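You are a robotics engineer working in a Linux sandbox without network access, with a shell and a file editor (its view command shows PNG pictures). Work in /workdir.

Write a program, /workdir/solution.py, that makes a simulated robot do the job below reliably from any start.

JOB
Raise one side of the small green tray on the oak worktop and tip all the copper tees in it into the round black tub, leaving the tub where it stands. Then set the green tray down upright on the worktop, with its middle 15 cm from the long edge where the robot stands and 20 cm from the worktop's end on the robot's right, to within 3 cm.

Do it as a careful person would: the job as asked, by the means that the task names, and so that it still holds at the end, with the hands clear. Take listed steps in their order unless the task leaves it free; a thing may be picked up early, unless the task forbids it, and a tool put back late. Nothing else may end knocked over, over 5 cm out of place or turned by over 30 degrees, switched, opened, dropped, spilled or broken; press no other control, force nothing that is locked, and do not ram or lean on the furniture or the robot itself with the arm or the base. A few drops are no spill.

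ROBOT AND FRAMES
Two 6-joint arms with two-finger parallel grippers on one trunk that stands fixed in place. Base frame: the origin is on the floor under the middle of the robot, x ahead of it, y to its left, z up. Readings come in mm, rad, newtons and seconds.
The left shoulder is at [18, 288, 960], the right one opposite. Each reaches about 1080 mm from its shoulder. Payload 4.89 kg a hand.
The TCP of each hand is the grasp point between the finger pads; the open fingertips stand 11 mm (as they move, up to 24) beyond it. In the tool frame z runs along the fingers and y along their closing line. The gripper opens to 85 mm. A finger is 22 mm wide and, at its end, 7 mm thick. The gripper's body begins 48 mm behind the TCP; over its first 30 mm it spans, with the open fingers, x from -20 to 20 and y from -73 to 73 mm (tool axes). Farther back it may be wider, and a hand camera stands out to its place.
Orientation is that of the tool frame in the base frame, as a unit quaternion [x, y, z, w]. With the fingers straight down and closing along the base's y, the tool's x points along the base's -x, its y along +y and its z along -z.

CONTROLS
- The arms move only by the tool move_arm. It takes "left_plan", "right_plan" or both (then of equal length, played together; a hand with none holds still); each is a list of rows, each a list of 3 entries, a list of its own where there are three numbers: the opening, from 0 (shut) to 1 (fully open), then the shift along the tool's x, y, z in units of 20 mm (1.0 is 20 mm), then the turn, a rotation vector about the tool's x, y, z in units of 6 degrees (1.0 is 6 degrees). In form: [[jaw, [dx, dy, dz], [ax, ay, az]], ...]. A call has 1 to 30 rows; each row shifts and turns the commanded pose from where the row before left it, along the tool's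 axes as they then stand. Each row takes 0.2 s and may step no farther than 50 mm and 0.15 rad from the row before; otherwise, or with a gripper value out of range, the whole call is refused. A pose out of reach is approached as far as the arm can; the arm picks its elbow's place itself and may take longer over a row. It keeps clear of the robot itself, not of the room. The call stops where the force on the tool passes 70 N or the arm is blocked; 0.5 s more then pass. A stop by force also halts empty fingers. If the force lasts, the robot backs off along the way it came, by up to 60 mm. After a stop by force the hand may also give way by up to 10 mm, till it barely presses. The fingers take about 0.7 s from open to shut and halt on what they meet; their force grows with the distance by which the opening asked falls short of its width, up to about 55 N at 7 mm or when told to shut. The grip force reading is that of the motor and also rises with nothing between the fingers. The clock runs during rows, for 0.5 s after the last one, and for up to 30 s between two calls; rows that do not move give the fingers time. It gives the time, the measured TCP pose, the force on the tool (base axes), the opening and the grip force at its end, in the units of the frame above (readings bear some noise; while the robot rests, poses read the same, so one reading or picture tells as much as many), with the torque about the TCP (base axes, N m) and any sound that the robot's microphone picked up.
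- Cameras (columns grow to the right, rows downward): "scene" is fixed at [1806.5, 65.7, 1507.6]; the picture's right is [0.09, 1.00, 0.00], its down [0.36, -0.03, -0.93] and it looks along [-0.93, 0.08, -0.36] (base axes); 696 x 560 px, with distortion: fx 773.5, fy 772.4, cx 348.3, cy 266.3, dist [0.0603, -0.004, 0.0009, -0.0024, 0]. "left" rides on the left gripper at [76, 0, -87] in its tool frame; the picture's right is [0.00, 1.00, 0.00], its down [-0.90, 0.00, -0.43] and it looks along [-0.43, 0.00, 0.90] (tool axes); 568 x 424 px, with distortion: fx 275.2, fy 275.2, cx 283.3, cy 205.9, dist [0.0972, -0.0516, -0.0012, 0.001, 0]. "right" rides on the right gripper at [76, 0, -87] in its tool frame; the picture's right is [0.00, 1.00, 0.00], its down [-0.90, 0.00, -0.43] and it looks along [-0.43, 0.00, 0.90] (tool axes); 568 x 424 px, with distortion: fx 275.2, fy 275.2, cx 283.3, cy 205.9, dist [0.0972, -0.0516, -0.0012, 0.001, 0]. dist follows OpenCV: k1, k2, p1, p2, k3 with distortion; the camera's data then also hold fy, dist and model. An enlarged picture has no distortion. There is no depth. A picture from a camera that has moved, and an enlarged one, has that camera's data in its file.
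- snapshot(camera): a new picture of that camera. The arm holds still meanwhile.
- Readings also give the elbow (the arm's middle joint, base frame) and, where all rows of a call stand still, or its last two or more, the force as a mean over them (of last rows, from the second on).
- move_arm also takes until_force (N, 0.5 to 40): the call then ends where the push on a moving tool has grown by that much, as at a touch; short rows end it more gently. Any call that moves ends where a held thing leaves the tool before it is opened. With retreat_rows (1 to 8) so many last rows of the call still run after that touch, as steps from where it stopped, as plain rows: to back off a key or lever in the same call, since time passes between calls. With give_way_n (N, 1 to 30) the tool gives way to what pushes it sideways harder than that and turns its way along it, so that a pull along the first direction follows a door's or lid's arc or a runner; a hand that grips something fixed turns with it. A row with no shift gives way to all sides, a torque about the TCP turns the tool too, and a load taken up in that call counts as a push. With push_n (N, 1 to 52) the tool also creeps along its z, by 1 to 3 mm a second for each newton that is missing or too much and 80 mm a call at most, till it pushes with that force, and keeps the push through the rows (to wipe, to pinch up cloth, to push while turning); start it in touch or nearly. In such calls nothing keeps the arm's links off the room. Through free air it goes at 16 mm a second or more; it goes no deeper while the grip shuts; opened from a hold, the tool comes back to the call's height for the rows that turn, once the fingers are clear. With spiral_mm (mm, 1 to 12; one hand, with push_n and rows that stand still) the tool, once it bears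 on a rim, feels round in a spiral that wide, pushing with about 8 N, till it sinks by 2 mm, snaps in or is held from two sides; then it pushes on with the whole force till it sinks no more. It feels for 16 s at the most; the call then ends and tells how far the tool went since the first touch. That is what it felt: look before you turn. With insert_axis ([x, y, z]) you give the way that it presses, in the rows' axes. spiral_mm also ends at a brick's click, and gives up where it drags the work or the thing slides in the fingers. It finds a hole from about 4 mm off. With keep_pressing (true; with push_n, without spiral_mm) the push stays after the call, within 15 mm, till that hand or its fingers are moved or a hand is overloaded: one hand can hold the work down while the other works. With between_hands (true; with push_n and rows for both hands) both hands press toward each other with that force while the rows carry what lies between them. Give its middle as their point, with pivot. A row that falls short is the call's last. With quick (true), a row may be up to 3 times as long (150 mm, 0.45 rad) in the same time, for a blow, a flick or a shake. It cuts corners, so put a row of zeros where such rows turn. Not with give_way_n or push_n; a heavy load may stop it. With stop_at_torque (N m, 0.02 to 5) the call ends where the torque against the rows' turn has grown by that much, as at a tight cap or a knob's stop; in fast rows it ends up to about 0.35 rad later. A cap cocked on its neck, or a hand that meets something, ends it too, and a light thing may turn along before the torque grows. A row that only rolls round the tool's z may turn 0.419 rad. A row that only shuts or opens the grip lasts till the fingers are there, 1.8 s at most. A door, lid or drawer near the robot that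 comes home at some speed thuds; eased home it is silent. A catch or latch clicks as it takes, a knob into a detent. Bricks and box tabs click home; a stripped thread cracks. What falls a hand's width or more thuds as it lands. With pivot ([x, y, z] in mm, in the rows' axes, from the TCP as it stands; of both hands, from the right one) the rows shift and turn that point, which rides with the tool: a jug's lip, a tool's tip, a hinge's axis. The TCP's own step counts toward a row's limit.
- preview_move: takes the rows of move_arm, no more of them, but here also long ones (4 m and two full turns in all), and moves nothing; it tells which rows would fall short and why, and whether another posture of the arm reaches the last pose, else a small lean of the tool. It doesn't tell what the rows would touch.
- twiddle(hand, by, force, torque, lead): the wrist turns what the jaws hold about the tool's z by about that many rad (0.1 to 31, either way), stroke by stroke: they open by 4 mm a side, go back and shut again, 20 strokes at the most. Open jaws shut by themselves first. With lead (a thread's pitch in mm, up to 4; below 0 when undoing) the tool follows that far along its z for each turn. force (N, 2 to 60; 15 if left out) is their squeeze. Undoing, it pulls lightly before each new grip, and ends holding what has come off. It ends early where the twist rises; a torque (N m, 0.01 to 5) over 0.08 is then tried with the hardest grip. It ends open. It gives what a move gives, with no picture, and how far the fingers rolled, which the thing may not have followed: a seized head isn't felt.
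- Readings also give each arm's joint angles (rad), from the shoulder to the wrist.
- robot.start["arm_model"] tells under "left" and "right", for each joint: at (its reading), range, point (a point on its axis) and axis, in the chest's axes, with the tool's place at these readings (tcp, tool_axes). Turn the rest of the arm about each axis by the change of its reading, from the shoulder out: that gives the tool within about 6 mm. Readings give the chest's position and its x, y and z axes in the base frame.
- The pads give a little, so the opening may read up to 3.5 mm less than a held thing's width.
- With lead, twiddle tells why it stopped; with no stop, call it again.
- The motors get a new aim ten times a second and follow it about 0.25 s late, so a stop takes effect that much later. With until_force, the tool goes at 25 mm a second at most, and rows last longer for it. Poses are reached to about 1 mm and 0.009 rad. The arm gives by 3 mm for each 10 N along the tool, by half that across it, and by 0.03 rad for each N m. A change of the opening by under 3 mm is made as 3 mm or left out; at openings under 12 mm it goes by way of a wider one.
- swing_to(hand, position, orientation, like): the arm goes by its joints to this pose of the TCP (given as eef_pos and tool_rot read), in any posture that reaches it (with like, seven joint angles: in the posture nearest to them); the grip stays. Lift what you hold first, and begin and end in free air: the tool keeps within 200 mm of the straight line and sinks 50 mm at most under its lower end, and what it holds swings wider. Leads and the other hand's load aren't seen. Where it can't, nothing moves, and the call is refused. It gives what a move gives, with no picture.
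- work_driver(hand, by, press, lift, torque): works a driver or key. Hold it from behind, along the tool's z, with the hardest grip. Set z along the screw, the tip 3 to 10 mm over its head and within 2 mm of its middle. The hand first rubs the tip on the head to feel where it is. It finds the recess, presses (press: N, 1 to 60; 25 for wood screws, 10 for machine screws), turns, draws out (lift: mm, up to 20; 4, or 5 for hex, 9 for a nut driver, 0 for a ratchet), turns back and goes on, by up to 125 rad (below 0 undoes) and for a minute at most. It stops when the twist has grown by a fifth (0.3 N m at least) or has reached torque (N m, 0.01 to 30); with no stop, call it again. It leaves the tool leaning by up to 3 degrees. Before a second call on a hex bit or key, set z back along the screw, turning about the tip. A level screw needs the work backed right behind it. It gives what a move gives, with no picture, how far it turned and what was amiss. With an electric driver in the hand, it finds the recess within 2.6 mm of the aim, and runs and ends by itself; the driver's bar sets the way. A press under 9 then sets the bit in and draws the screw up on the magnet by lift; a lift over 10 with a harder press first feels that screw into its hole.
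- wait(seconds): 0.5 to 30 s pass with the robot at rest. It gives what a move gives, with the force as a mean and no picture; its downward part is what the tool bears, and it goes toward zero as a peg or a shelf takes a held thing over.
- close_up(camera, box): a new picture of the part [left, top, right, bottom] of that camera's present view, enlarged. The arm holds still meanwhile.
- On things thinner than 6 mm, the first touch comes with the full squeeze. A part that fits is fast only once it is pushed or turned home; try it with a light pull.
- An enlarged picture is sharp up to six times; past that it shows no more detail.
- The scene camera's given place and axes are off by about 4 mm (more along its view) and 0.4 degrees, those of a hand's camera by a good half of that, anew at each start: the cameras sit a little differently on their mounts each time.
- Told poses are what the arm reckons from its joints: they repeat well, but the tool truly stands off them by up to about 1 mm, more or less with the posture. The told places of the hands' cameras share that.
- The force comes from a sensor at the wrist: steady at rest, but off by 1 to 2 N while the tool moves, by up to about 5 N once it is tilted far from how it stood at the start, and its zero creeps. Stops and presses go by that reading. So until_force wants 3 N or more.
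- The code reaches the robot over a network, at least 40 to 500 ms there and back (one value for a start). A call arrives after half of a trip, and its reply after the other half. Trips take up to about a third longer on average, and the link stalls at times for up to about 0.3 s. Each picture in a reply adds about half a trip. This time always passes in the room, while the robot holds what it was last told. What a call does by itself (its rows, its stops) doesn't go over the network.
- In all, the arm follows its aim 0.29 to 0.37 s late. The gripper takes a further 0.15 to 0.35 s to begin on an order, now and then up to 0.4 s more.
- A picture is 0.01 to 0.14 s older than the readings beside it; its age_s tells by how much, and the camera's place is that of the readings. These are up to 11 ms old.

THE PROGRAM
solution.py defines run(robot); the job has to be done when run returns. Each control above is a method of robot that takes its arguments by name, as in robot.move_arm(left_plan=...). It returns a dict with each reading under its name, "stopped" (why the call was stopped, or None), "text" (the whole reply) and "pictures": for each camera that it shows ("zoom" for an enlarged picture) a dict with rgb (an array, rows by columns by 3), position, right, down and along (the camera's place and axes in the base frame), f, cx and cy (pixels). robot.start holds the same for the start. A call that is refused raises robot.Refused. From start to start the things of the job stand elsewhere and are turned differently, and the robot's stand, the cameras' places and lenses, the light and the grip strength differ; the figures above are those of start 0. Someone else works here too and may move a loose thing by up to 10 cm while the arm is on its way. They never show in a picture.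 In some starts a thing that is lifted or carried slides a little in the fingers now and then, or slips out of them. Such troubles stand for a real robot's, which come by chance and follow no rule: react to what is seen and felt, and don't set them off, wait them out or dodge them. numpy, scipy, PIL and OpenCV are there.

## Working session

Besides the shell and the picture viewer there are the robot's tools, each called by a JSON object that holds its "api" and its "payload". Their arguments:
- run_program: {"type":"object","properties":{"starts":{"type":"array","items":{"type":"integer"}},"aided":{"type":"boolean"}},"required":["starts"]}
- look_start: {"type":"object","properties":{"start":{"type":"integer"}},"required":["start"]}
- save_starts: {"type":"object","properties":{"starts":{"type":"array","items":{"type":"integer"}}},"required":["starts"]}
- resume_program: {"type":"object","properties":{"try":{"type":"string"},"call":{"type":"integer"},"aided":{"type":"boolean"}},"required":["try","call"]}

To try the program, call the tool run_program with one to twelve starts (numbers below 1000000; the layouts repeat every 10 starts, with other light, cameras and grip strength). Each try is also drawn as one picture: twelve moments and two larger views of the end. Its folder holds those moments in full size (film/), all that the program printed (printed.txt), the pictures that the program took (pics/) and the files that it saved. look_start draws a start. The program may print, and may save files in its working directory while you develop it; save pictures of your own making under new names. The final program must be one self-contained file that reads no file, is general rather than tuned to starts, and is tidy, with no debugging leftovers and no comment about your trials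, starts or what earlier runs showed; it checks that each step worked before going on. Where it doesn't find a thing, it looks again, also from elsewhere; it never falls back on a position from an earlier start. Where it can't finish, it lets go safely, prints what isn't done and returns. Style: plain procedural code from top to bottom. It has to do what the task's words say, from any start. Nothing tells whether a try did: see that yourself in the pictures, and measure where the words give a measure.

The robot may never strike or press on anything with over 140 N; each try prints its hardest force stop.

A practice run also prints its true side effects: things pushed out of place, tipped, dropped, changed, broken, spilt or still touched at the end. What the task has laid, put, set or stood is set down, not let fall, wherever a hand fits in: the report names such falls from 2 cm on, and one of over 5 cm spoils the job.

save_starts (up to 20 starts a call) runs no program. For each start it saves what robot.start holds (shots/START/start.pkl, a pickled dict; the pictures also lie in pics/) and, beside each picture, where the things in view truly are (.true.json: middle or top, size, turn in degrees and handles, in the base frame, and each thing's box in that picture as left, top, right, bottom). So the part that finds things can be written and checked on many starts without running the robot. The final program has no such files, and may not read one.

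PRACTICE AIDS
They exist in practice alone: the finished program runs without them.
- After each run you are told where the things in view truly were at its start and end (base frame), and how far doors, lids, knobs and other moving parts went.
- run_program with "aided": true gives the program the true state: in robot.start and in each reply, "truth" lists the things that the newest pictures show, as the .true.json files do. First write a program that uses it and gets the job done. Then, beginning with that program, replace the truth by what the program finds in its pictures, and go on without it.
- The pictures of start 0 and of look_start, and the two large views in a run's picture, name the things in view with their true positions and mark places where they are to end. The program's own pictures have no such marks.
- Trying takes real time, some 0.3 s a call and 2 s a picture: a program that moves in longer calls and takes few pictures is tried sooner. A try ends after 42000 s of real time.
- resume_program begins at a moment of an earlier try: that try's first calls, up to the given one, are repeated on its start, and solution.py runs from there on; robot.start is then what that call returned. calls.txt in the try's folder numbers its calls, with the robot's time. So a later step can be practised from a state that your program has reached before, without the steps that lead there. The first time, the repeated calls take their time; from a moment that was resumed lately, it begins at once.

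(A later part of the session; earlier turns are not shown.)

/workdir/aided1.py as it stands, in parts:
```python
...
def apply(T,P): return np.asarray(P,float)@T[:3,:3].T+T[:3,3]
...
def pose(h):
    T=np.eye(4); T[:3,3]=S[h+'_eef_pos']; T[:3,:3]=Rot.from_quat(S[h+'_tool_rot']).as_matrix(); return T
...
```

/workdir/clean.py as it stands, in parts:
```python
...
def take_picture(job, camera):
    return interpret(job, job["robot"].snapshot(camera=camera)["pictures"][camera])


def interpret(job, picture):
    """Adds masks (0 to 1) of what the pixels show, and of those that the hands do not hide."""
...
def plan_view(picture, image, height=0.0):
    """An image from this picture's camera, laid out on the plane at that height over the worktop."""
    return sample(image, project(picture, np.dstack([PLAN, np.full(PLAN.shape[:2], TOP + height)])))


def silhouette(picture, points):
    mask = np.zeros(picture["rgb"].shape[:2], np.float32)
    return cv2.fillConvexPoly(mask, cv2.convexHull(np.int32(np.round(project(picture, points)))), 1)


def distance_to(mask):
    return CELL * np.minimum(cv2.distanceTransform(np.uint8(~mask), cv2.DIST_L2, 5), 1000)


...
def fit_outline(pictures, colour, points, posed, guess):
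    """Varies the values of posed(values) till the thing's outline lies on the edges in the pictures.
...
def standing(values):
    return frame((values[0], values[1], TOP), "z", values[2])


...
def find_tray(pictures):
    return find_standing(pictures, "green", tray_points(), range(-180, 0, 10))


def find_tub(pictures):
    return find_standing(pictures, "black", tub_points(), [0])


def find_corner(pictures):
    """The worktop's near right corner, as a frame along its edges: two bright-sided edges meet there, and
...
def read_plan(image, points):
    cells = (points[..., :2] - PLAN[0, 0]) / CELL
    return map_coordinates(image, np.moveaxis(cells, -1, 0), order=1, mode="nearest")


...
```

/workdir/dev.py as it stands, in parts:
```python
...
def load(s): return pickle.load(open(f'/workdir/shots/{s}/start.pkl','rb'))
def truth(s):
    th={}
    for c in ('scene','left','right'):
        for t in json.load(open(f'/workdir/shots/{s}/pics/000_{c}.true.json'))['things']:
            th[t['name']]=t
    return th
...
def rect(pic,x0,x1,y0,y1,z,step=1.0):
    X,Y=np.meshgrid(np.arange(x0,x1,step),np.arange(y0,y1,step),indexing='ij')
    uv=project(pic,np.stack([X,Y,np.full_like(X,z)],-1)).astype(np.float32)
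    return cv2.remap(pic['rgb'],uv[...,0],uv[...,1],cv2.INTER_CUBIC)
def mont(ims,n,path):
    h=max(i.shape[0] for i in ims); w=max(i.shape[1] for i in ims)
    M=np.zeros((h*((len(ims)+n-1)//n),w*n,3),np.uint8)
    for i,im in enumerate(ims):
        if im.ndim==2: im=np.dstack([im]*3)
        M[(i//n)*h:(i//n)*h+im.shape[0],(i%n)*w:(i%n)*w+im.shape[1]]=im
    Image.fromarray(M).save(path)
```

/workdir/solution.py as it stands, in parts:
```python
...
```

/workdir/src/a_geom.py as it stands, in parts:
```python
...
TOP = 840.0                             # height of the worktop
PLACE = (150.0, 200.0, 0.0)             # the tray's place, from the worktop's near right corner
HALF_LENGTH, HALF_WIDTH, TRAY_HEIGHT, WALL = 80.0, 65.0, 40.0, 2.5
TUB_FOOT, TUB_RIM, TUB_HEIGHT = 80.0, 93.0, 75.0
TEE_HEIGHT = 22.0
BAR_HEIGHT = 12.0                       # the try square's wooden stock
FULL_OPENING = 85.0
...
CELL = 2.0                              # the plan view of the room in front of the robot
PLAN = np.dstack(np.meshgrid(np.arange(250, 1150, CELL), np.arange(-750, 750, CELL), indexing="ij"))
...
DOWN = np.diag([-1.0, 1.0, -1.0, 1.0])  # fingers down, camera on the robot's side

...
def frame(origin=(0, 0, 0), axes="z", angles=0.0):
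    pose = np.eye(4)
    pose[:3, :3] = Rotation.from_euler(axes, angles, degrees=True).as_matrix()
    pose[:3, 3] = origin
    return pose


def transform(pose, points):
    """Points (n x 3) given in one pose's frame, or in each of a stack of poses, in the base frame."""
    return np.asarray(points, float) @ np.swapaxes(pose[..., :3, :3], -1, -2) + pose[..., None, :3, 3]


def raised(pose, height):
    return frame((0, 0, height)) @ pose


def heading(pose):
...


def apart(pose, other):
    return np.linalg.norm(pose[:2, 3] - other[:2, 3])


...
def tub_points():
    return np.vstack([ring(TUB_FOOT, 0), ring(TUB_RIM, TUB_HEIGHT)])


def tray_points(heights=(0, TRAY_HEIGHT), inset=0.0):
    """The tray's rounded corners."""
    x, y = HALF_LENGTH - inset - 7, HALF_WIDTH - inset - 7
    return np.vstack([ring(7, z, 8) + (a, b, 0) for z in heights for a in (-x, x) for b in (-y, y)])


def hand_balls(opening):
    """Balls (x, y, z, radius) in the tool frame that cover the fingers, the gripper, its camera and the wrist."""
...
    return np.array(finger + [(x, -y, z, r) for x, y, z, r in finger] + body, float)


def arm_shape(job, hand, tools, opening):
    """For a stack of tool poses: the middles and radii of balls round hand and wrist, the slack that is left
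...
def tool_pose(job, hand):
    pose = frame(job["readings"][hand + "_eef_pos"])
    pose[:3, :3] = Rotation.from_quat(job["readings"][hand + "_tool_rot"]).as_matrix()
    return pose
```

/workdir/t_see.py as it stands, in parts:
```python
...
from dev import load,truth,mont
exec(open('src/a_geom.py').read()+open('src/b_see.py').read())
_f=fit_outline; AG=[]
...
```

View /workdir/pics/a.png

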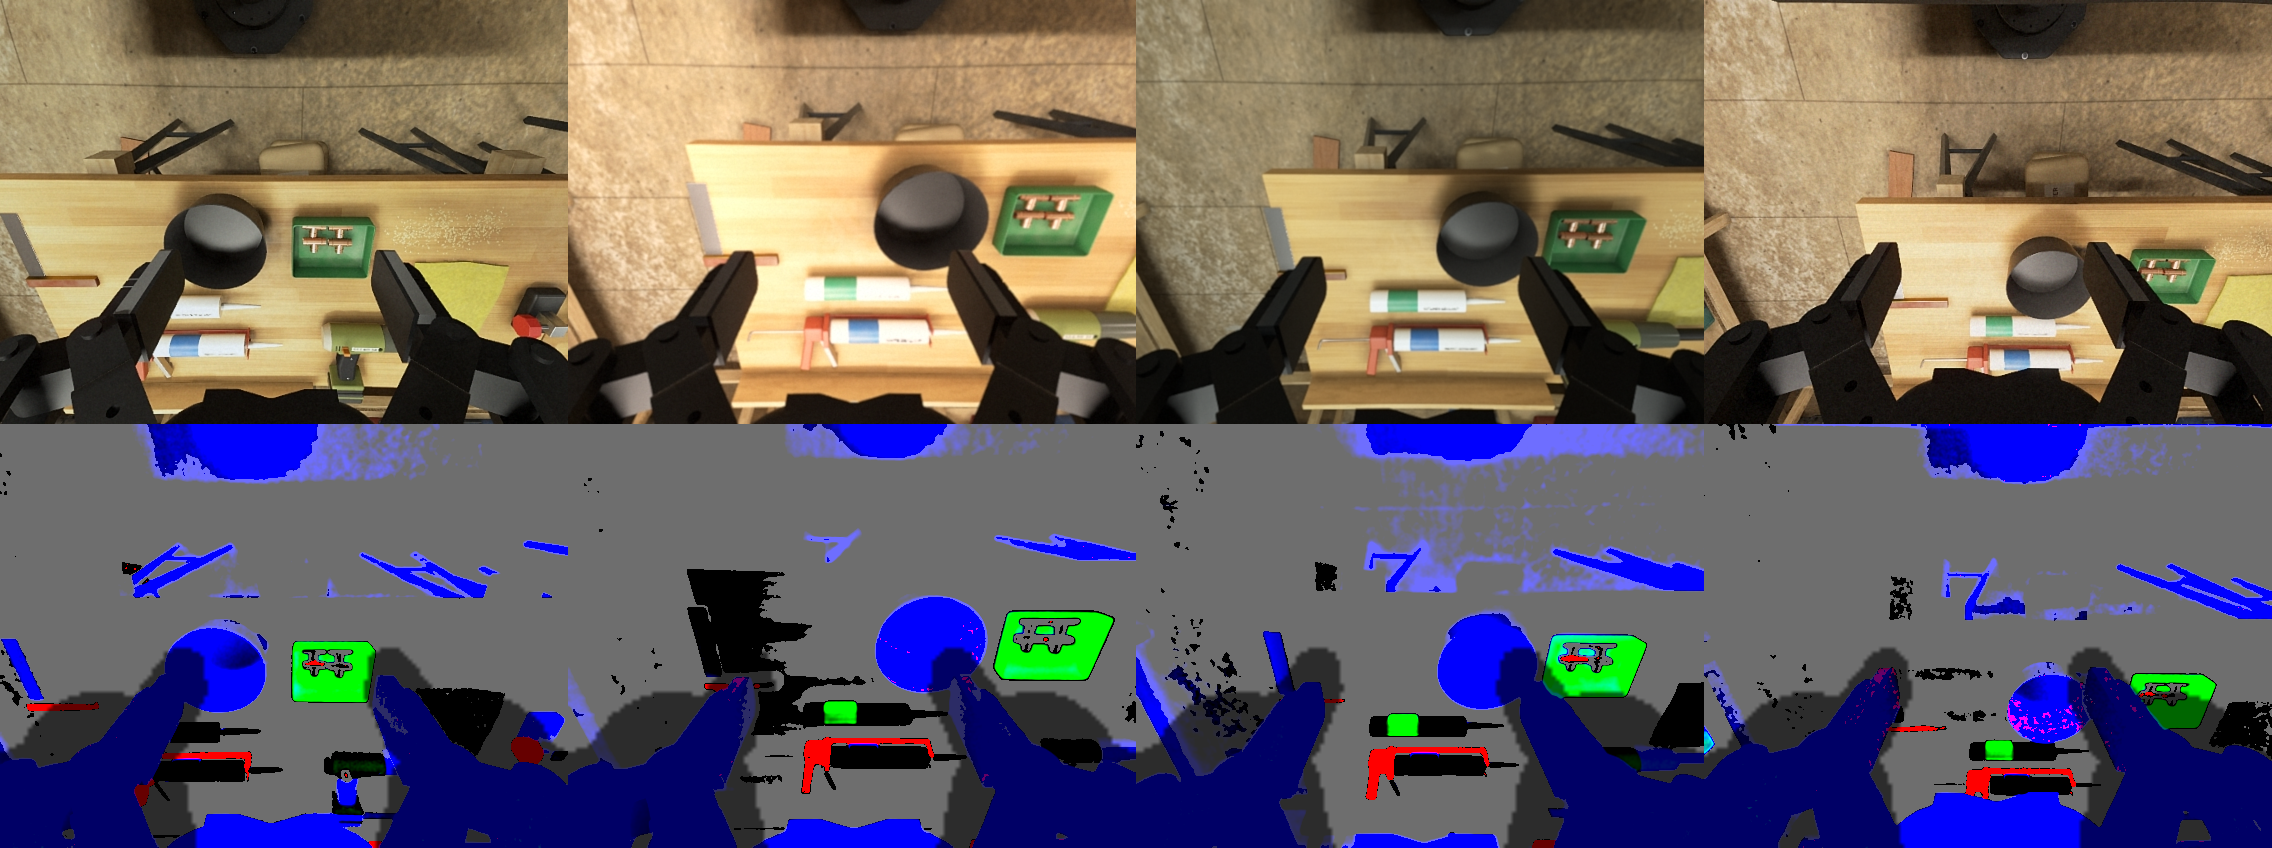

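```bash
cd /workdir; python3 - <<'E'
s=open('src/a_geom.py').read()
a=s.index('    gap = opening / 2'); b=s.index('    return np.array(finger +')
s=s[:a]+'''    gap, back = opening / 2, 12 * (opening / FULL_OPENING) ** 2
    finger = [(x, gap + 3.5, z - back, 6.5) for x in (-6, 6) for z in (18, 9, 0, -9)]
    finger += [(x, y, z, 10) for x in (-11, 11) for y, z in np.linspace((gap + 9, -24 - back), (12, -70), 4)]
    finger += [(x, y, z, 11) for x in (-6, 6) for y, z in np.linspace((gap + 19, -25 - back), (51 + 0.3 * gap, -65 - back), 4)]
    finger += [(0, 30, -78, 20)]
    body = [(0, 0, z, 41) for z in range(-105, -280, -28)] + [(-45, 0, -95, 26), (81, 0, -98, 22)]
'''+s[b:]
s=s.replace('''def heading(pose):
    return np.degrees(np.arctan2(pose[1, 0], pose[0, 0]))
''','''def heading(pose):
    """The direction of the x axis, from -360 to 0: about the span through which the left wrist can turn the tray."""
    return np.degrees(np.arctan2(pose[1, 0], pose[0, 0])) % 360 - 360
''')
s=s.replace('''DOWN = np''','''GRIP_HEIGHT = 31.0                      # of the TCP over the tray's underside
APPROACH_OPENING, RELEASE_OPENING = 20.0, 13.0
CARRY_HEIGHT = TUB_HEIGHT + 25
NUDGE = 36.0                            # how far the try square is slid aside if it lies in the way
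# Stages of the pour: tilt, and how far the tray's heel lies behind the tub's axis and over its rim.
POUR = [(40, 30, 25), (60, 32, -3), (80, 38, -20), (90, 42, -24), (112, 42, -9), (122, 40, 2), (105, 30, 30), (40, 30, 30)]
LOOK_SHIFTS = [(0, 0, 0), (90, 60, 30), (-70, -50, 50), (60, -110, 60)]
DOWN = np''')
open('src/a_geom.py','w').write(s)
E
cat > src/b_map.py <<'E'
def find_tees(pictures, tray):
    """The cells of the plan view in which copper shows inside the standing tray."""
    copper = np.zeros(PLAN.shape[:2], np.float32)
    for picture in pictures:
        copper += plan_view(picture, copper_inside(picture, tray)[0], TEE_HEIGHT / 2)
    return cv2.morphologyEx(np.uint8(copper > 0.5), cv2.MORPH_OPEN, np.ones((3, 3))) > 0


def copper_inside(picture, tray):
    """The pixels within the tray's rim that show copper, and about how many square mm they cover."""
    inside = silhouette(picture, transform(tray, tray_points([TRAY_HEIGHT], 8)))
    copper = inside * picture["copper"] * picture["open"]
    return copper, copper.sum() * ((tray[:3, 3] - picture["position"]) @ picture["along"] / picture["f"]) ** 2


def find_bar(job, picture):
    """The two ends of the middle line of the try square's stock, the one nearer to the tray's place first."""
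    brown = plan_view(picture, picture["brown"] * picture["open"], BAR_HEIGHT) > 0.5
    brown &= on_worktop(job) & (np.linalg.norm(PLAN - job["place"][:2, 3], axis=2) < 220)
    count, labels = cv2.connectedComponents(cv2.morphologyEx(np.uint8(brown), cv2.MORPH_CLOSE, np.ones((5, 5))))
    for label in range(1, count):
        corners = cv2.boxPoints(cv2.minAreaRect(np.float32(PLAN[labels == label])))
        if np.linalg.norm(corners[0] - corners[1]) > np.linalg.norm(corners[1] - corners[2]):
            corners = np.roll(corners, 1, axis=0)
        if 8 < np.linalg.norm(corners[0] - corners[1]) < 36 and np.linalg.norm(corners[1] - corners[2]) > 60:
            return sorted([corners[:2].mean(0), corners[2:].mean(0)], key=lambda end: np.linalg.norm(end - job["place"][:2, 3]))
    return None


def on_worktop(job):
    return ((PLAN - job["corner"][:2, 3]) @ job["corner"][:2, :2] > 0).all(2)


def map_clutter(job, pictures, tray):
    """Notes where other things cover the oak, as layers of (distance to them, height of their top).
    What lies on a bench is taken to be about as tall as it is wide."""
    seen, bare = np.zeros((2, *PLAN.shape[:2]), bool)
    for picture in pictures:
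        known = silhouette(picture, transform(job["tub"], 1.1 * tub_points()))
        known += silhouette(picture, transform(tray, tray_points(inset=-8)))
        visible = picture["open"] * (known == 0)
        seen |= plan_view(picture, visible, BAR_HEIGHT) > 0.9
        bare |= plan_view(picture, visible * picture["bare"], BAR_HEIGHT) > 0.5
    job["covered"] = np.where(seen, ~bare, job["covered"]) & on_worktop(job)
    depth = distance_to(~job["covered"])
    job["clutter"] = [(np.maximum(np.linalg.norm(PLAN - job["tub"][:2, 3], axis=2) - TUB_RIM, 0), TOP + TUB_HEIGHT)]
    for width, height in ((7, 18), (38, 50), (62, 85)):
        thing = job["covered"] & (distance_to(depth > width / 2) < 0.75 * width)
        job["clutter"].append((distance_to(thing), TOP + height))


E
cat > src/c_plan.py <<'E'
# ---------------------------------------------------------------- planning

def room(layers, middles, radii):
    """The least gap between balls and the layers, for each pose of a stack."""
    gaps = [np.hypot(read_plan(distance, middles), np.maximum(middles[..., 2] - top, 0)) - radii for distance, top in layers]
    return np.min(gaps, axis=(0, 2))


def path_margin(job, hand, tools, opening, layers):
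    """The least gap that the arm keeps to the layers and to its own limits along a path of the tool."""
    middles, radii, slack, roll = arm_shape(job, hand, np.array(tools), opening)
    if (abs(np.diff(roll)) > 60).any():
        return -100.0
    return min(slack.min(), room(layers, middles, radii).min())


def wall_grip(side, along, lean):
    """The tool's pose in the tray's frame: astride a long wall, leaning back so that the pour ends short of level."""
    return frame((along, side * (HALF_WIDTH - WALL / 2), GRIP_HEIGHT), "YX", (-lean, 180))


def tray_path(stations):
    """Tray poses through stations of (x, y, z, heading, tilt). The point is the heel: the foot of the pouring wall."""
    points = [stations[0]]
    for here, there in zip(stations, stations[1:]):
        count = int(np.ceil(np.linalg.norm(np.subtract(there, here) / (24, 24, 24, 6.5, 5)) + 1e-6))
        points.extend(np.linspace(here, there, count + 1)[1:])
    return np.array([frame(point[:3], "ZY", point[3:]) @ frame((-HALF_LENGTH, 0, 0)) for point in points])


def station_over(tray):
    return (*transform(tray, [(HALF_LENGTH, 0, 0)])[0, :2], TOP + CARRY_HEIGHT, heading(tray), 0)


def pour_stations(job, way):
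    toward = job["tub"][:3, 3] + transform(frame(angles=way), [(-behind, 0, TUB_HEIGHT + over) for _, behind, over in POUR])
    return [(*heel, way, stage[0]) for heel, stage in zip(toward, POUR)]


def plan_pour(job, station, grip):
    """The margin and the heading of the pour that suits the arm best, coming from this station."""
    layers = job["clutter"] + [(distance_to(on_worktop(job)), TOP)]
    options = [(path_margin(job, "left", tray_path([station] + pour_stations(job, way)) @ grip, WALL, layers), way)
               for way in range(-350, 0, 10)]
    return max(options, key=lambda option: min(option[0], 20) - 0.03 * abs(option[1] - station[3]))


def plan_place(job, grip):
    """The cost and the pose of the best spot for the tray within the tolerance of its place; no pose if there is no room."""
    shifts = [(x, y, 0) for x in range(-21, 22, 3) for y in range(-21, 22, 3) if np.hypot(x, y) <= 21]
    ways = np.arange(-135, -44, 5)
    trays = np.repeat([frame(job["place"][:3, 3], "z", way) for way in ways], len(shifts), axis=0)
    trays[:, :3, 3] += np.tile(shifts, (len(ways), 1))
    x, y = HALF_LENGTH - 6, HALF_WIDTH - 6
    outline = [point for t in np.linspace(-1, 1, 15) for s in (-1, 1) for point in ((t * x, s * y, 6), (s * x, t * y, 6))]
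    middles, radii, slack, _ = arm_shape(job, "left", trays @ grip, RELEASE_OPENING)
    slack_above = arm_shape(job, "left", raised(trays, CARRY_HEIGHT) @ grip, WALL)[2]
    margin = np.min([slack, slack_above, room(job["clutter"], middles, radii), room(job["clutter"], transform(trays, outline), 6)], axis=0)
    cost = np.tile(np.linalg.norm(shifts, axis=1), len(ways)) + 0.2 * np.repeat(abs(ways + 90), len(shifts))
    cost += 1.2 * np.maximum(12 - margin, 0) + 2 * np.maximum(6 - margin, 0) + 100 * (margin < 2)
    return cost.min(), trays[cost.argmin()] if cost.min() < 100 else None


def plan_grip(job, to_pour):
    """The tray's pose, either way round, and a grip with room for the fingers that suits what comes next."""
    layers = job["clutter"] + [(distance_to(job["tees"]), TOP + TEE_HEIGHT)]
    options = []
    for tray in (job["tray"], job["tray"] @ frame(angles=180)):
        for side in (1, -1):
            for rank, (along, lean) in enumerate([(5, 40), (-15, 40), (20, 40), (-35, 35), (-10, 25)]):
                grip = wall_grip(side, along, lean)
                margin = path_margin(job, "left", [raised(tray @ grip, z) for z in (0, 40, 120)], APPROACH_OPENING, layers)
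                if margin > -4:
                    outlook = min(plan_pour(job, station_over(tray), grip)[0], 15) if to_pour else 25 - plan_place(job, grip)[0] / 4
                    if outlook > 0:
                        options.append((2 * min(margin, 8) + outlook - rank, tray, grip))
                    if margin > 8 and outlook >= 15:
                        break
    if not options:
        raise RuntimeError("there is no room to grip the tray")
    return max(options, key=lambda option: option[0])[1:]


E
cat > src/d_act.py <<'E'
# ---------------------------------------------------------------- moving

def move(job, hand, tools, opening, step=45.0, turn=8.0, **options):
    """Takes the tool through these poses in rows of at most step and turn. Gives why it was stopped, or None."""
    rows, here = [], tool_pose(job, hand)
    for there in tools:
        shift = here[:3, :3].T @ (there[:3, 3] - here[:3, 3])
        swing = Rotation.from_matrix(here[:3, :3].T @ there[:3, :3]).as_rotvec(degrees=True)
        count = int(np.ceil(max(np.linalg.norm(shift) / step, np.linalg.norm(swing) / turn, 1)))
        for done in range(count):
            along = Rotation.from_rotvec(-swing * done / count, degrees=True).apply(shift / count)
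            rows.append([opening / FULL_OPENING, (along / 20).tolist(), (swing / count / 6).tolist()])
        here = there
    for first in range(0, len(rows), 30):
        job["readings"].update(job["robot"].move_arm(**{hand + "_plan": rows[first:first + 30]}, **options))
        if job["readings"]["stopped"]:
            return job["readings"]["stopped"]
    return None


def travel(job, hand, tools, opening):
    stopped = move(job, hand, tools, opening)
    if stopped:
        raise RuntimeError(f"the {hand} arm was {stopped}")


def set_jaws(job, hand, opening):
    """Gives the opening that the fingers came to."""
    job["readings"].update(job["robot"].move_arm(**{hand + "_plan": [[opening / FULL_OPENING, [0, 0, 0], [0, 0, 0]]]}))
    return job["readings"][hand + "_opening"]


def withdraw(job, hand):
    """Takes an empty hand straight up, out from among the things."""
    tool = tool_pose(job, hand)
    if tool[2, 3] < TOP + 170:
        opening = np.clip(job["readings"][hand + "_opening"], RELEASE_OPENING, FULL_OPENING)
        move(job, hand, [raised(tool, 8), raised(tool, 25), raised(tool, TOP + 200 - tool[2, 3])], float(opening), step=35)


def holding(job):
    return job["grip"] is not None and 1.0 < job["readings"]["left_opening"] < 7.0


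def carry(job, trays, **options):
    """Moves the held tray through these poses. Tells whether it got there and is still held."""
    return not move(job, "left", [tray @ job["grip"] for tray in trays], 0, **options) and holding(job)


def held_tray(job):
    return tool_pose(job, "left") @ np.linalg.inv(job["grip"])


def check_grip(job):
    """Looks how the tray now sits in the fingers: its wall can slide and turn between the pads. Gives the pictures."""
    tool, seat = tool_pose(job, "left"), np.linalg.inv(job["grip"])
    pictures = [take_picture(job, "left"), take_picture(job, "right")]
    tray, agreement = fit_outline(pictures, "green", tray_points(), lambda v: tool @ frame((v[0], 0, v[1]), "y", v[2]) @ seat, (0, 0, 0))
    if agreement > 0.4:
        job["grip"] = np.linalg.inv(tray) @ tool
    return pictures


# ---------------------------------------------------------------- the steps of the job

def survey(job):
    """Looks down with both hands, from further places if need be, till worktop, tub and tray are found."""
    withdraw(job, "left")
    withdraw(job, "right")
    for shift in LOOK_SHIFTS:
        travel(job, "right", [frame(np.add((610, -360, TOP + 350), shift), "y", 8) @ DOWN], FULL_OPENING)
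        travel(job, "left", [frame(np.add((630, 160, TOP + 350), shift), "y", 8) @ DOWN], FULL_OPENING)
        pictures = [take_picture(job, "left"), take_picture(job, "right")]
        if job["corner"] is None:
            job["corner"] = find_corner([job["right view"], pictures[1]])
        job.update({"right view": pictures[1], "tub": find_tub(pictures), "tray": find_tray(pictures)})
        missing = [name for name in ("corner", "tub", "tray") if job[name] is None]
        if not missing:
            job.update(place=job["corner"] @ frame(PLACE), tees=find_tees(pictures, job["tray"]))
            map_clutter(job, pictures, job["tray"])
            return
    raise RuntimeError("not found on the worktop: " + ", ".join(missing))


def watch(job):
    """Puts the right hand where its camera sees the tray's place, the tub and the carried tray."""
    travel(job, "right", [frame(job["place"][:3, 3] + (35, -110, 320), "XY", (27, 8)) @ DOWN], FULL_OPENING)


def nudge_square(job, bar):
    """Slides the try square by its stock a little away from the tray's place."""
    near, far = bar
    along = (far - near) / np.linalg.norm(far - near)
    tool = frame((*(near + far) / 2, TOP + 28), "ZX", (np.degrees(np.arctan2(along[1], along[0])), 180))
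    away = near + along * max((job["place"][:2, 3] - near) @ along, 0) - job["place"][:2, 3]
    travel(job, "right", [raised(tool, 120)], 60)
    bar = find_bar(job, take_picture(job, "right"))
    if bar is None or abs(transform(np.linalg.inv(tool), np.c_[bar, (0, 0)])[:, 1]).max() > 12:
        return
    travel(job, "right", [raised(tool, 30)], 45)
    if move(job, "right", [tool], 45, step=5, until_force=6):
        return
    if 12 < set_jaws(job, "right", 8) < 32:
        job["nudged"] = True
        move(job, "right", [frame((*NUDGE * away / np.linalg.norm(away), 0)) @ tool], 8, step=5, until_force=12)
    set_jaws(job, "right", 45)


def pick_up(job, to_pour):
    """Takes the tray by a wall, making sure on the way down that it still stands there. Tells whether it is held."""
    tray, grip = plan_grip(job, to_pour)
    for height in (115, 48):
        travel(job, "left", [raised(tray @ grip, height)], APPROACH_OPENING)
        seen, agreement = fit_outline([take_picture(job, "left")], "green", tray_points(), standing, (*tray[:2, 3], heading(tray)))
        if agreement < 0.6 or apart(seen, tray) > 14:
            return False
        tray = seen
    if move(job, "left", [raised(tray @ grip, 42), tray @ grip], APPROACH_OPENING, step=5, until_force=6):
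        if tool_pose(job, "left")[2, 3] > TOP + GRIP_HEIGHT + 4:
            return False
    set_jaws(job, "left", 0)
    job.update(tray=tray, grip=np.linalg.inv(tray) @ tool_pose(job, "left"))
    away = (tray[:3, 3] - job["tub"][:3, 3]) / apart(tray, job["tub"])
    aside = frame(away * np.clip(TUB_RIM + HALF_LENGTH + 35 - apart(tray, job["tub"]), 0, 15)) @ tray
    return holding(job) and carry(job, [raised(tray, 6), raised(aside, 20), raised(aside, CARRY_HEIGHT)], step=20)


def pour(job):
    """Raises the tray's back end over the tub till the tees slide out. Tells whether the tray is seen to be empty."""
    station = station_over(held_tray(job))
    for _ in range(4):
        pictures = check_grip(job)
        tub = find_tub(pictures)
        if tub is None or job["grip"][2, 3] > GRIP_HEIGHT + 16:
            return False
        arrived = station[4] > 0 and apart(tub, job["tub"]) < 10
        job["tub"] = tub
        map_clutter(job, pictures[1:], held_tray(job))
        margin, way = plan_pour(job, station, job["grip"])
        stations = pour_stations(job, way)
        if margin < 0 or not carry(job, tray_path([station, stations[0]])):
            return False
        station = stations[0]
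        if arrived:
            if not (carry(job, tray_path(stations[:4])) and carry(job, tray_path(stations[3:6]), turn=1.2)):
                return False
            job["poured"] = True
            if not carry(job, tray_path(stations[5:])):
                return False
            pictures = check_grip(job)
            return copper_inside(pictures[0], held_tray(job))[1] < 150
    return False


def set_down(job, spot):
    """Carries the tray over the things to this spot, lowers it till the worktop bears it, and lets go."""
    tray = held_tray(job)
    heel = transform(tray, [(HALF_LENGTH, 0, 0)])[0]
    here = (*heel, heading(tray @ frame(angles=90)) - 90, np.degrees(np.arctan2(-tray[2, 0], tray[2, 2])))
    here = (*heel, here[3] % 360 - 360, here[4])
    lift = max(TOP + CARRY_HEIGHT - transform(tray, tray_points())[:, 2].min(), 0)
    if apart(tray, spot) > 20 and not carry(job, tray_path([here, np.add(here, (0, 0, lift, 0, 0)), station_over(spot)])):
        return
    for height in (32, 12):
        if held_tray(job)[2, 3] > TOP + height:
            check_grip(job)
            if not carry(job, [raised(spot, max(held_tray(job)[2, 3] - TOP - 5, height)), raised(spot, height)], step=18):
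                return
    move(job, "left", [raised(spot, -12) @ job["grip"]], 0, step=2, until_force=4.5)
    release(job)


def release(job):
    set_jaws(job, "left", RELEASE_OPENING)
    job["grip"] = None


def do_job(job):
    """Looks, does what is still to do, and looks again, till the empty tray is seen standing at its place."""
    for _ in range(9):
        survey(job)
        to_pour = not job["poured"] or job["tees"].sum() * CELL ** 2 > 200
        if not to_pour and apart(job["tray"], job["place"]) < 25:
            return
        bar = None if job["nudged"] else find_bar(job, job["right view"])
        if bar is not None and plan_place(job, wall_grip(1, 5, 40))[0] > 22 and np.linalg.norm(bar[0] - job["place"][:2, 3]) < 110:
            nudge_square(job, bar)
            continue
        watch(job)
        spot = None
        if pick_up(job, to_pour) and (not to_pour or pour(job)):
            spot = plan_place(job, job["grip"])[1]
        if holding(job):
            set_down(job, job["tray"] if spot is None else spot)
        if holding(job):
            raise RuntimeError("the arm was stopped while it carried the tray")
        if job["grip"] is not None:
            release(job)
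    raise RuntimeError("too many attempts failed")


def run(robot):
    start = robot.start
    job = {"robot": robot, "readings": dict(start), "corner": None, "grip": None, "poured": False, "nudged": False,
           "covered": np.zeros(PLAN.shape[:2], bool),
           "bases": {hand: np.add(start["chest position"], start["arm_model"][hand]["point"][0]) for hand in ("left", "right")}}
    job["right view"] = interpret(job, start["pictures"]["right"])
    try:
        do_job(job)
        print("The tees are tipped into the tub and the tray stands at its place.")
    except (RuntimeError, robot.Refused) as trouble:
        print(f"Stopped: {trouble}.")
E
cat > src/z_debug.py <<'E'


# ================= debug only
import pickle as _pk, time as _tm
_D = {"n": 0, "truth": {}, "tees": []}
def _log(*a):
    with open("log.txt", "a") as f: f.write(" ".join(map(str, a)) + "\n")
def _note(r):
    if "truth" in r:
        _D["truth"].update({t["name"]: t for t in r["truth"]})
def _p(T): return None if T is None else "(%.1f %.1f %.1f h%.1f)" % (*T[:3, 3], heading(T))
def _t(n):
    t = _D["truth"].get(n)
    return t and (t["centre"], t["yaw"], t["tilt"])
class _Robot:
    def __init__(s, r): s.r = r; s.start = r.start; s.Refused = r.Refused; _note(r.start)
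    def __getattr__(s, n): return getattr(s.r, n)
    def snapshot(s, **k):
        r = s.r.snapshot(**k); _note(r); return r
    def move_arm(s, **k):
        r = s.r.move_arm(**k); _note(r); h = "left" if "left_plan" in k else "right"
        _log("  mv", r["t"], h, len(k[h + "_plan"]), r[h + "_eef_pos"], "F", r[h + "_contact_force"], "open", r[h + "_opening"], r[h + "_finger_force"], (r["stopped"] or "")[:90],
             [l for l in r["text"].split("\n") if not l.startswith(("left", "right", "t:", "chest", "stopped"))] or "")
        return r
def _wrap(name, after):
    f = globals()[name]
    def g(*a, **k):
        t0 = _tm.process_time(); r = f(*a, **k); _D["dt"] = _tm.process_time() - t0
        q = after(r, *a)
        return r if q is None else q[0]
    globals()[name] = g
def _pic(r, job, picture):
    _D["n"] += 1
    keep = {k: v for k, v in job["readings"].items() if k.endswith(("eef_pos", "tool_rot", "opening"))}
    import sys
    f = sys._getframe(); who = []
    while f: who.append(f.f_code.co_name); f = f.f_back
    who = [w for w in who if w in ("survey", "nudge_square", "pick_up", "pour", "set_down", "run")][0]
    pic = dict(picture, rgb=cv2.imencode(".png", np.ascontiguousarray(picture["rgb"]))[1])
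    _pk.dump(dict(pic=pic, readings=keep, bases=job["bases"], truth=dict(_D["truth"]), who=who, grip=job["grip"]), open("p%02d.pkl" % _D["n"], "wb"))
_wrap("interpret", _pic)
def _tray(r, *a):
    _log("find_tray", _D["n"], _p(r), _t("tees tray"))
    if ORACLE: t = _t("tees tray"); return [standing((*t[0][:2], t[1]))]
def _tub(r, *a):
    _log("find_tub", _D["n"], _p(r), _t("mixing tub"))
    if ORACLE: t = _t("mixing tub"); return [standing((*t[0][:2], 0))]
def _corner(r, *a):
    _log("find_corner", _p(r))
    if ORACLE: c = _D["truth"]["oak worktop"]["top"]; return [standing((c[0] - 300, c[1] - 600, 0))]
_wrap("find_tray", _tray); _wrap("find_tub", _tub); _wrap("find_corner", _corner)
_wrap("fit_outline", lambda r, *a: _log("   fit", a[1], _D["n"], _p(r[0]), "%.2f" % r[1]))
_wrap("find_bar", lambda r, *a: _log("find_bar", None if r is None else np.round(r, 1).tolist(), _t("try square")))
_wrap("find_tees", lambda r, *a: _log("find_tees", r.sum() * 4))
_wrap("copper_inside", lambda r, *a: _log("   copper", round(float(r[1]))))
_wrap("plan_pour", lambda r, *a: _log("   plan_pour %.1f %d dt %.1f" % (*r, _D["dt"])))
_wrap("plan_place", lambda r, *a: _log("   plan_place %.1f" % r[0], _p(r[1]), "dt %.1f" % _D["dt"]))
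_wrap("plan_grip", lambda r, *a: _log("plan_grip", _p(r[0]), r[1][:3, 3]))
_wrap("check_grip", lambda r, job: _log("check_grip", job["grip"][:3, 3].round(1), "lean %.1f" % np.degrees(np.arctan2(job["grip"][0, 2], -job["grip"][2, 2])),
      "centre", transform(held_tray(job), [(0, 0, 20)])[0].round(1), "tilt %.1f" % np.degrees(np.arccos(min(1, held_tray(job)[2, 2]))), _t("tees tray")))
for _n in ("pick_up", "pour", "set_down", "nudge_square"):
    _wrap(_n, lambda r, *a, _n=_n: _log("==", _n, r))
_run = run
def run(robot):
    _run(_Robot(robot))
E
cat > build.sh <<'E'
#!/bin/bash
cd /workdir
cat src/a_geom.py src/b_see.py src/b_map.py src/c_plan.py src/d_act.py > solution.py
cp solution.py clean.py
[ "$1" = oracle ] && (echo "ORACLE = True"; cat src/z_debug.py) >> solution.py
[ "$1" = debug ] && (echo "ORACLE = False"; cat src/z_debug.py) >> solution.py
[ -n "$2" ] && cat $2 >> solution.py
python3 -c "import solution"
E
chmod +x build.sh; ./build.sh oracle
python3 -c "
from dev import *
for s in range(40):
    st=load(s);c=truth(s)['oak worktop']['top'];o=[]
    for cam,y in (('right',c[1]-400),('left',c[1]-30)):
        m=np.median(rect(st['pictures'][cam],c[0]-290,c[0]-275,y-40,y+40,840).reshape(-1,3),0);o.append('%d,%d,%d'%tuple(m))
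    print(s,*o,end=' | ')
"
```

```text
0 255,237,172 201,166,115 | 1 209,173,113 184,145,95 | 2 223,190,123 201,166,103 | 3 211,184,121 167,132,88 | 4 248,215,146 235,207,139 | 5 221,197,136 79,57,32 | 6 221,182,118 250,210,139 | 7 255,233,168 255,229,170 | 8 202,161,104 212,174,115 | 9 229,197,132 212,187,125 | 10 233,204,150 238,192,129 | 11 235,189,118 207,168,110 | 12 215,172,108 183,138,82 | 13 204,167,107 199,155,99 | 14 178,145,90 211,175,110 | 15 255,217,147 193,151,96 | 16 255,237,174 210,178,123 | 17 201,166,109 205,168,103 | 18 236,228,174 250,223,158 | 19 213,179,120 216,180,117 | 20 231,210,138 244,195,123 | 21 230,194,132 206,169,110 | 22 244,213,147 193,156,100 | 23 255,225,152 247,243,192 | 24 210,185,123 184,154,100 | 25 228,193,126 73,49,26 | 26 208,172,108 199,163,106 | 27 245,204,138 220,193,137 | 28 203,168,109 222,176,112 | 29 200,162,105 186,155,102 | 30 250,233,170 221,182,118 | 31 201,168,109 198,146,93 | 32 254,230,166 218,182,125 | 33 207,161,112 188,153,101 | 34 255,255,183 221,186,120 | 35 255,221,150 200,149,91 | 36 219,183,121 174,132,87 | 37 201,166,106 228,203,139 | 38 243,197,132 244,207,142 | 39 226,185,118 254,219,147 | 
```

{"api": "run_program", "payload": {"starts": [4,7,10], "aided": true}}

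```text
start 4: the program ran to its end; ended at 81 s after 49 calls; force stops 0; side effects: none; picture: runs/006_start4/film.png
truly, at the start (base frame, mm): tees tray middle [584.0, 250.0, 860.0], turned 90.0 degrees; mixing tub middle [583.0, -23.0, 878.0], turned 7.0 degrees; copper tee middle [543.0, 214.0, 852.0], turned 86.0 degrees; copper tee middle [581.0, 218.0, 852.0], turned 90.0 degrees; copper tee middle [545.0, 268.0, 852.0], turned 91.0 degrees; copper tee middle [584.0, 271.0, 852.0], turned 90.0 degrees; oak worktop top [780.0, 150.0, 840.0], turned 90.0 degrees; hand extractor switch middle [864.0, 260.0, 914.0], turned to -0.0 degrees (shut 0.0, open 40.0)
truly, at the end (base frame, mm): tees tray middle [630.0, -253.0, 860.0], turned -90.0 degrees; mixing tub middle [580.0, -22.0, 878.0], turned 6.0 degrees; copper tee middle [521.0, -9.0, 853.0], turned -104.0 degrees; copper tee middle [566.0, 43.0, 860.0], turned -166.0 degrees; copper tee middle [585.0, -18.0, 861.0], turned 32.0 degrees; copper tee middle [557.0, -4.0, 853.0], turned -133.0 degrees; oak worktop top [780.0, 150.0, 840.0], turned 90.0 degrees; try square middle [637.0, -351.0, 846.0], turned 90.0 degrees; hand extractor switch middle [864.0, 260.0, 914.0], turned to -0.0 degrees (shut 0.0, open 40.0); fresh sealant cartridge middle [744.0, -54.0, 864.0], turned 90.0 degrees; hand extractor middle [928.0, 371.0, 871.0], turned 90.0 degrees; loaded sealant cartridge middle [864.0, -4.0, 868.0], turned 90.0 degrees
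truly, parts that move: hand extractor switch turns from 0 (shut) to 40 (open) degrees: -0 at the start, -0 to -0 on the way, -0 at the end; sealant gun trigger turns from 0 (shut) to 22 (open) degrees: -0 at the start, -0 to -0 on the way, -0 at the end; seam puller knob turns from 0 (shut) to 360 (open) degrees: 0 at the start, 0 to 0 on the way, 0 at the end
The tees are tipped into the tub and the tray stands at its place.

start 7: the program ran to its end; ended at 79 s after 37 calls; force stops 0; side effects: none; picture: runs/006_start7/film.png
truly, at the start (base frame, mm): tees tray middle [620.0, 198.0, 860.0], turned 90.0 degrees; mixing tub middle [598.0, -32.0, 878.0], turned -82.0 degrees; copper tee middle [579.0, 162.0, 852.0], turned 86.0 degrees; copper tee middle [617.0, 165.0, 852.0], turned 90.0 degrees; copper tee middle [581.0, 216.0, 852.0], turned 91.0 degrees; copper tee middle [620.0, 219.0, 852.0], turned 90.0 degrees; oak worktop top [780.0, 150.0, 840.0], turned 90.0 degrees
truly, at the end (base frame, mm): tees tray middle [624.0, -260.0, 860.0], turned -80.0 degrees; mixing tub middle [597.0, -31.0, 878.0], turned -82.0 degrees; copper tee middle [542.0, -72.0, 868.0], turned 122.0 degrees; copper tee middle [563.0, 16.0, 853.0], turned -148.0 degrees; copper tee middle [595.0, -57.0, 860.0], turned 56.0 degrees; copper tee middle [567.0, -21.0, 853.0], turned -67.0 degrees; oak worktop top [780.0, 150.0, 840.0], turned 90.0 degrees; try square middle [641.0, -392.0, 846.0], turned 90.0 degrees; hand extractor switch middle [864.0, 260.0, 914.0], turned to -0.0 degrees (shut 0.0, open 40.0); fresh sealant cartridge middle [780.0, -106.0, 864.0], turned 90.0 degrees; hand extractor middle [928.0, 371.0, 871.0], turned 90.0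 degrees
truly, parts that move: hand extractor switch turns from 0 (shut) to 40 (open) degrees: -0 at the start, -0 to -0 on the way, -0 at the end; sealant gun trigger turns from 0 (shut) to 22 (open) degrees: -0 at the start, -0 to -0 on the way, -0 at the end
The tees are tipped into the tub and the tray stands at its place.

start 10: the program ran to its end; ended at 60 s after 37 calls; force stops 0; side effects: none; picture: runs/006_start10/film.png
truly, at the start (base frame, mm): tees tray middle [709.0, 250.0, 860.0], turned 90.0 degrees; mixing tub middle [696.0, -29.0, 878.0], turned 79.0 degrees; copper tee middle [668.0, 214.0, 852.0], turned 86.0 degrees; copper tee middle [706.0, 217.0, 852.0], turned 90.0 degrees; copper tee middle [670.0, 268.0, 852.0], turned 91.0 degrees; copper tee middle [709.0, 271.0, 852.0], turned 90.0 degrees; oak worktop top [830.0, 150.0, 840.0], turned 90.0 degrees
truly, at the end (base frame, mm): tees tray middle [681.0, -250.0, 860.0], turned -90.0 degrees; mixing tub middle [688.0, -25.0, 878.0], turned 77.0 degrees; copper tee middle [635.0, -8.0, 860.0], turned -103.0 degrees; copper tee middle [677.0, 2.0, 853.0], turned -88.0 degrees; copper tee middle [675.0, -68.0, 861.0], turned 98.0 degrees; copper tee middle [657.0, -29.0, 861.0], turned -119.0 degrees; oak worktop top [830.0, 150.0, 840.0], turned 90.0 degrees; try square middle [730.0, -340.0, 846.0], turned 90.0 degrees; hand extractor switch middle [914.0, 260.0, 914.0], turned to -0.0 degrees (shut 0.0, open 40.0)
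truly, parts that move: hand extractor switch turns from 0 (shut) to 40 (open) degrees: -0 at the start, -0 to -0 on the way, -0 at the end; seam puller knob turns from 0 (shut) to 360 (open) degrees: 0 at the start, 0 to 0 on the way, 0 at the end; sealant gun trigger turns from 0 (shut) to 22 (open) degrees: -0 at the start, -0 to -0 on the way, -0 at the end
The tees are tipped into the tub and the tray stands at its place.
```

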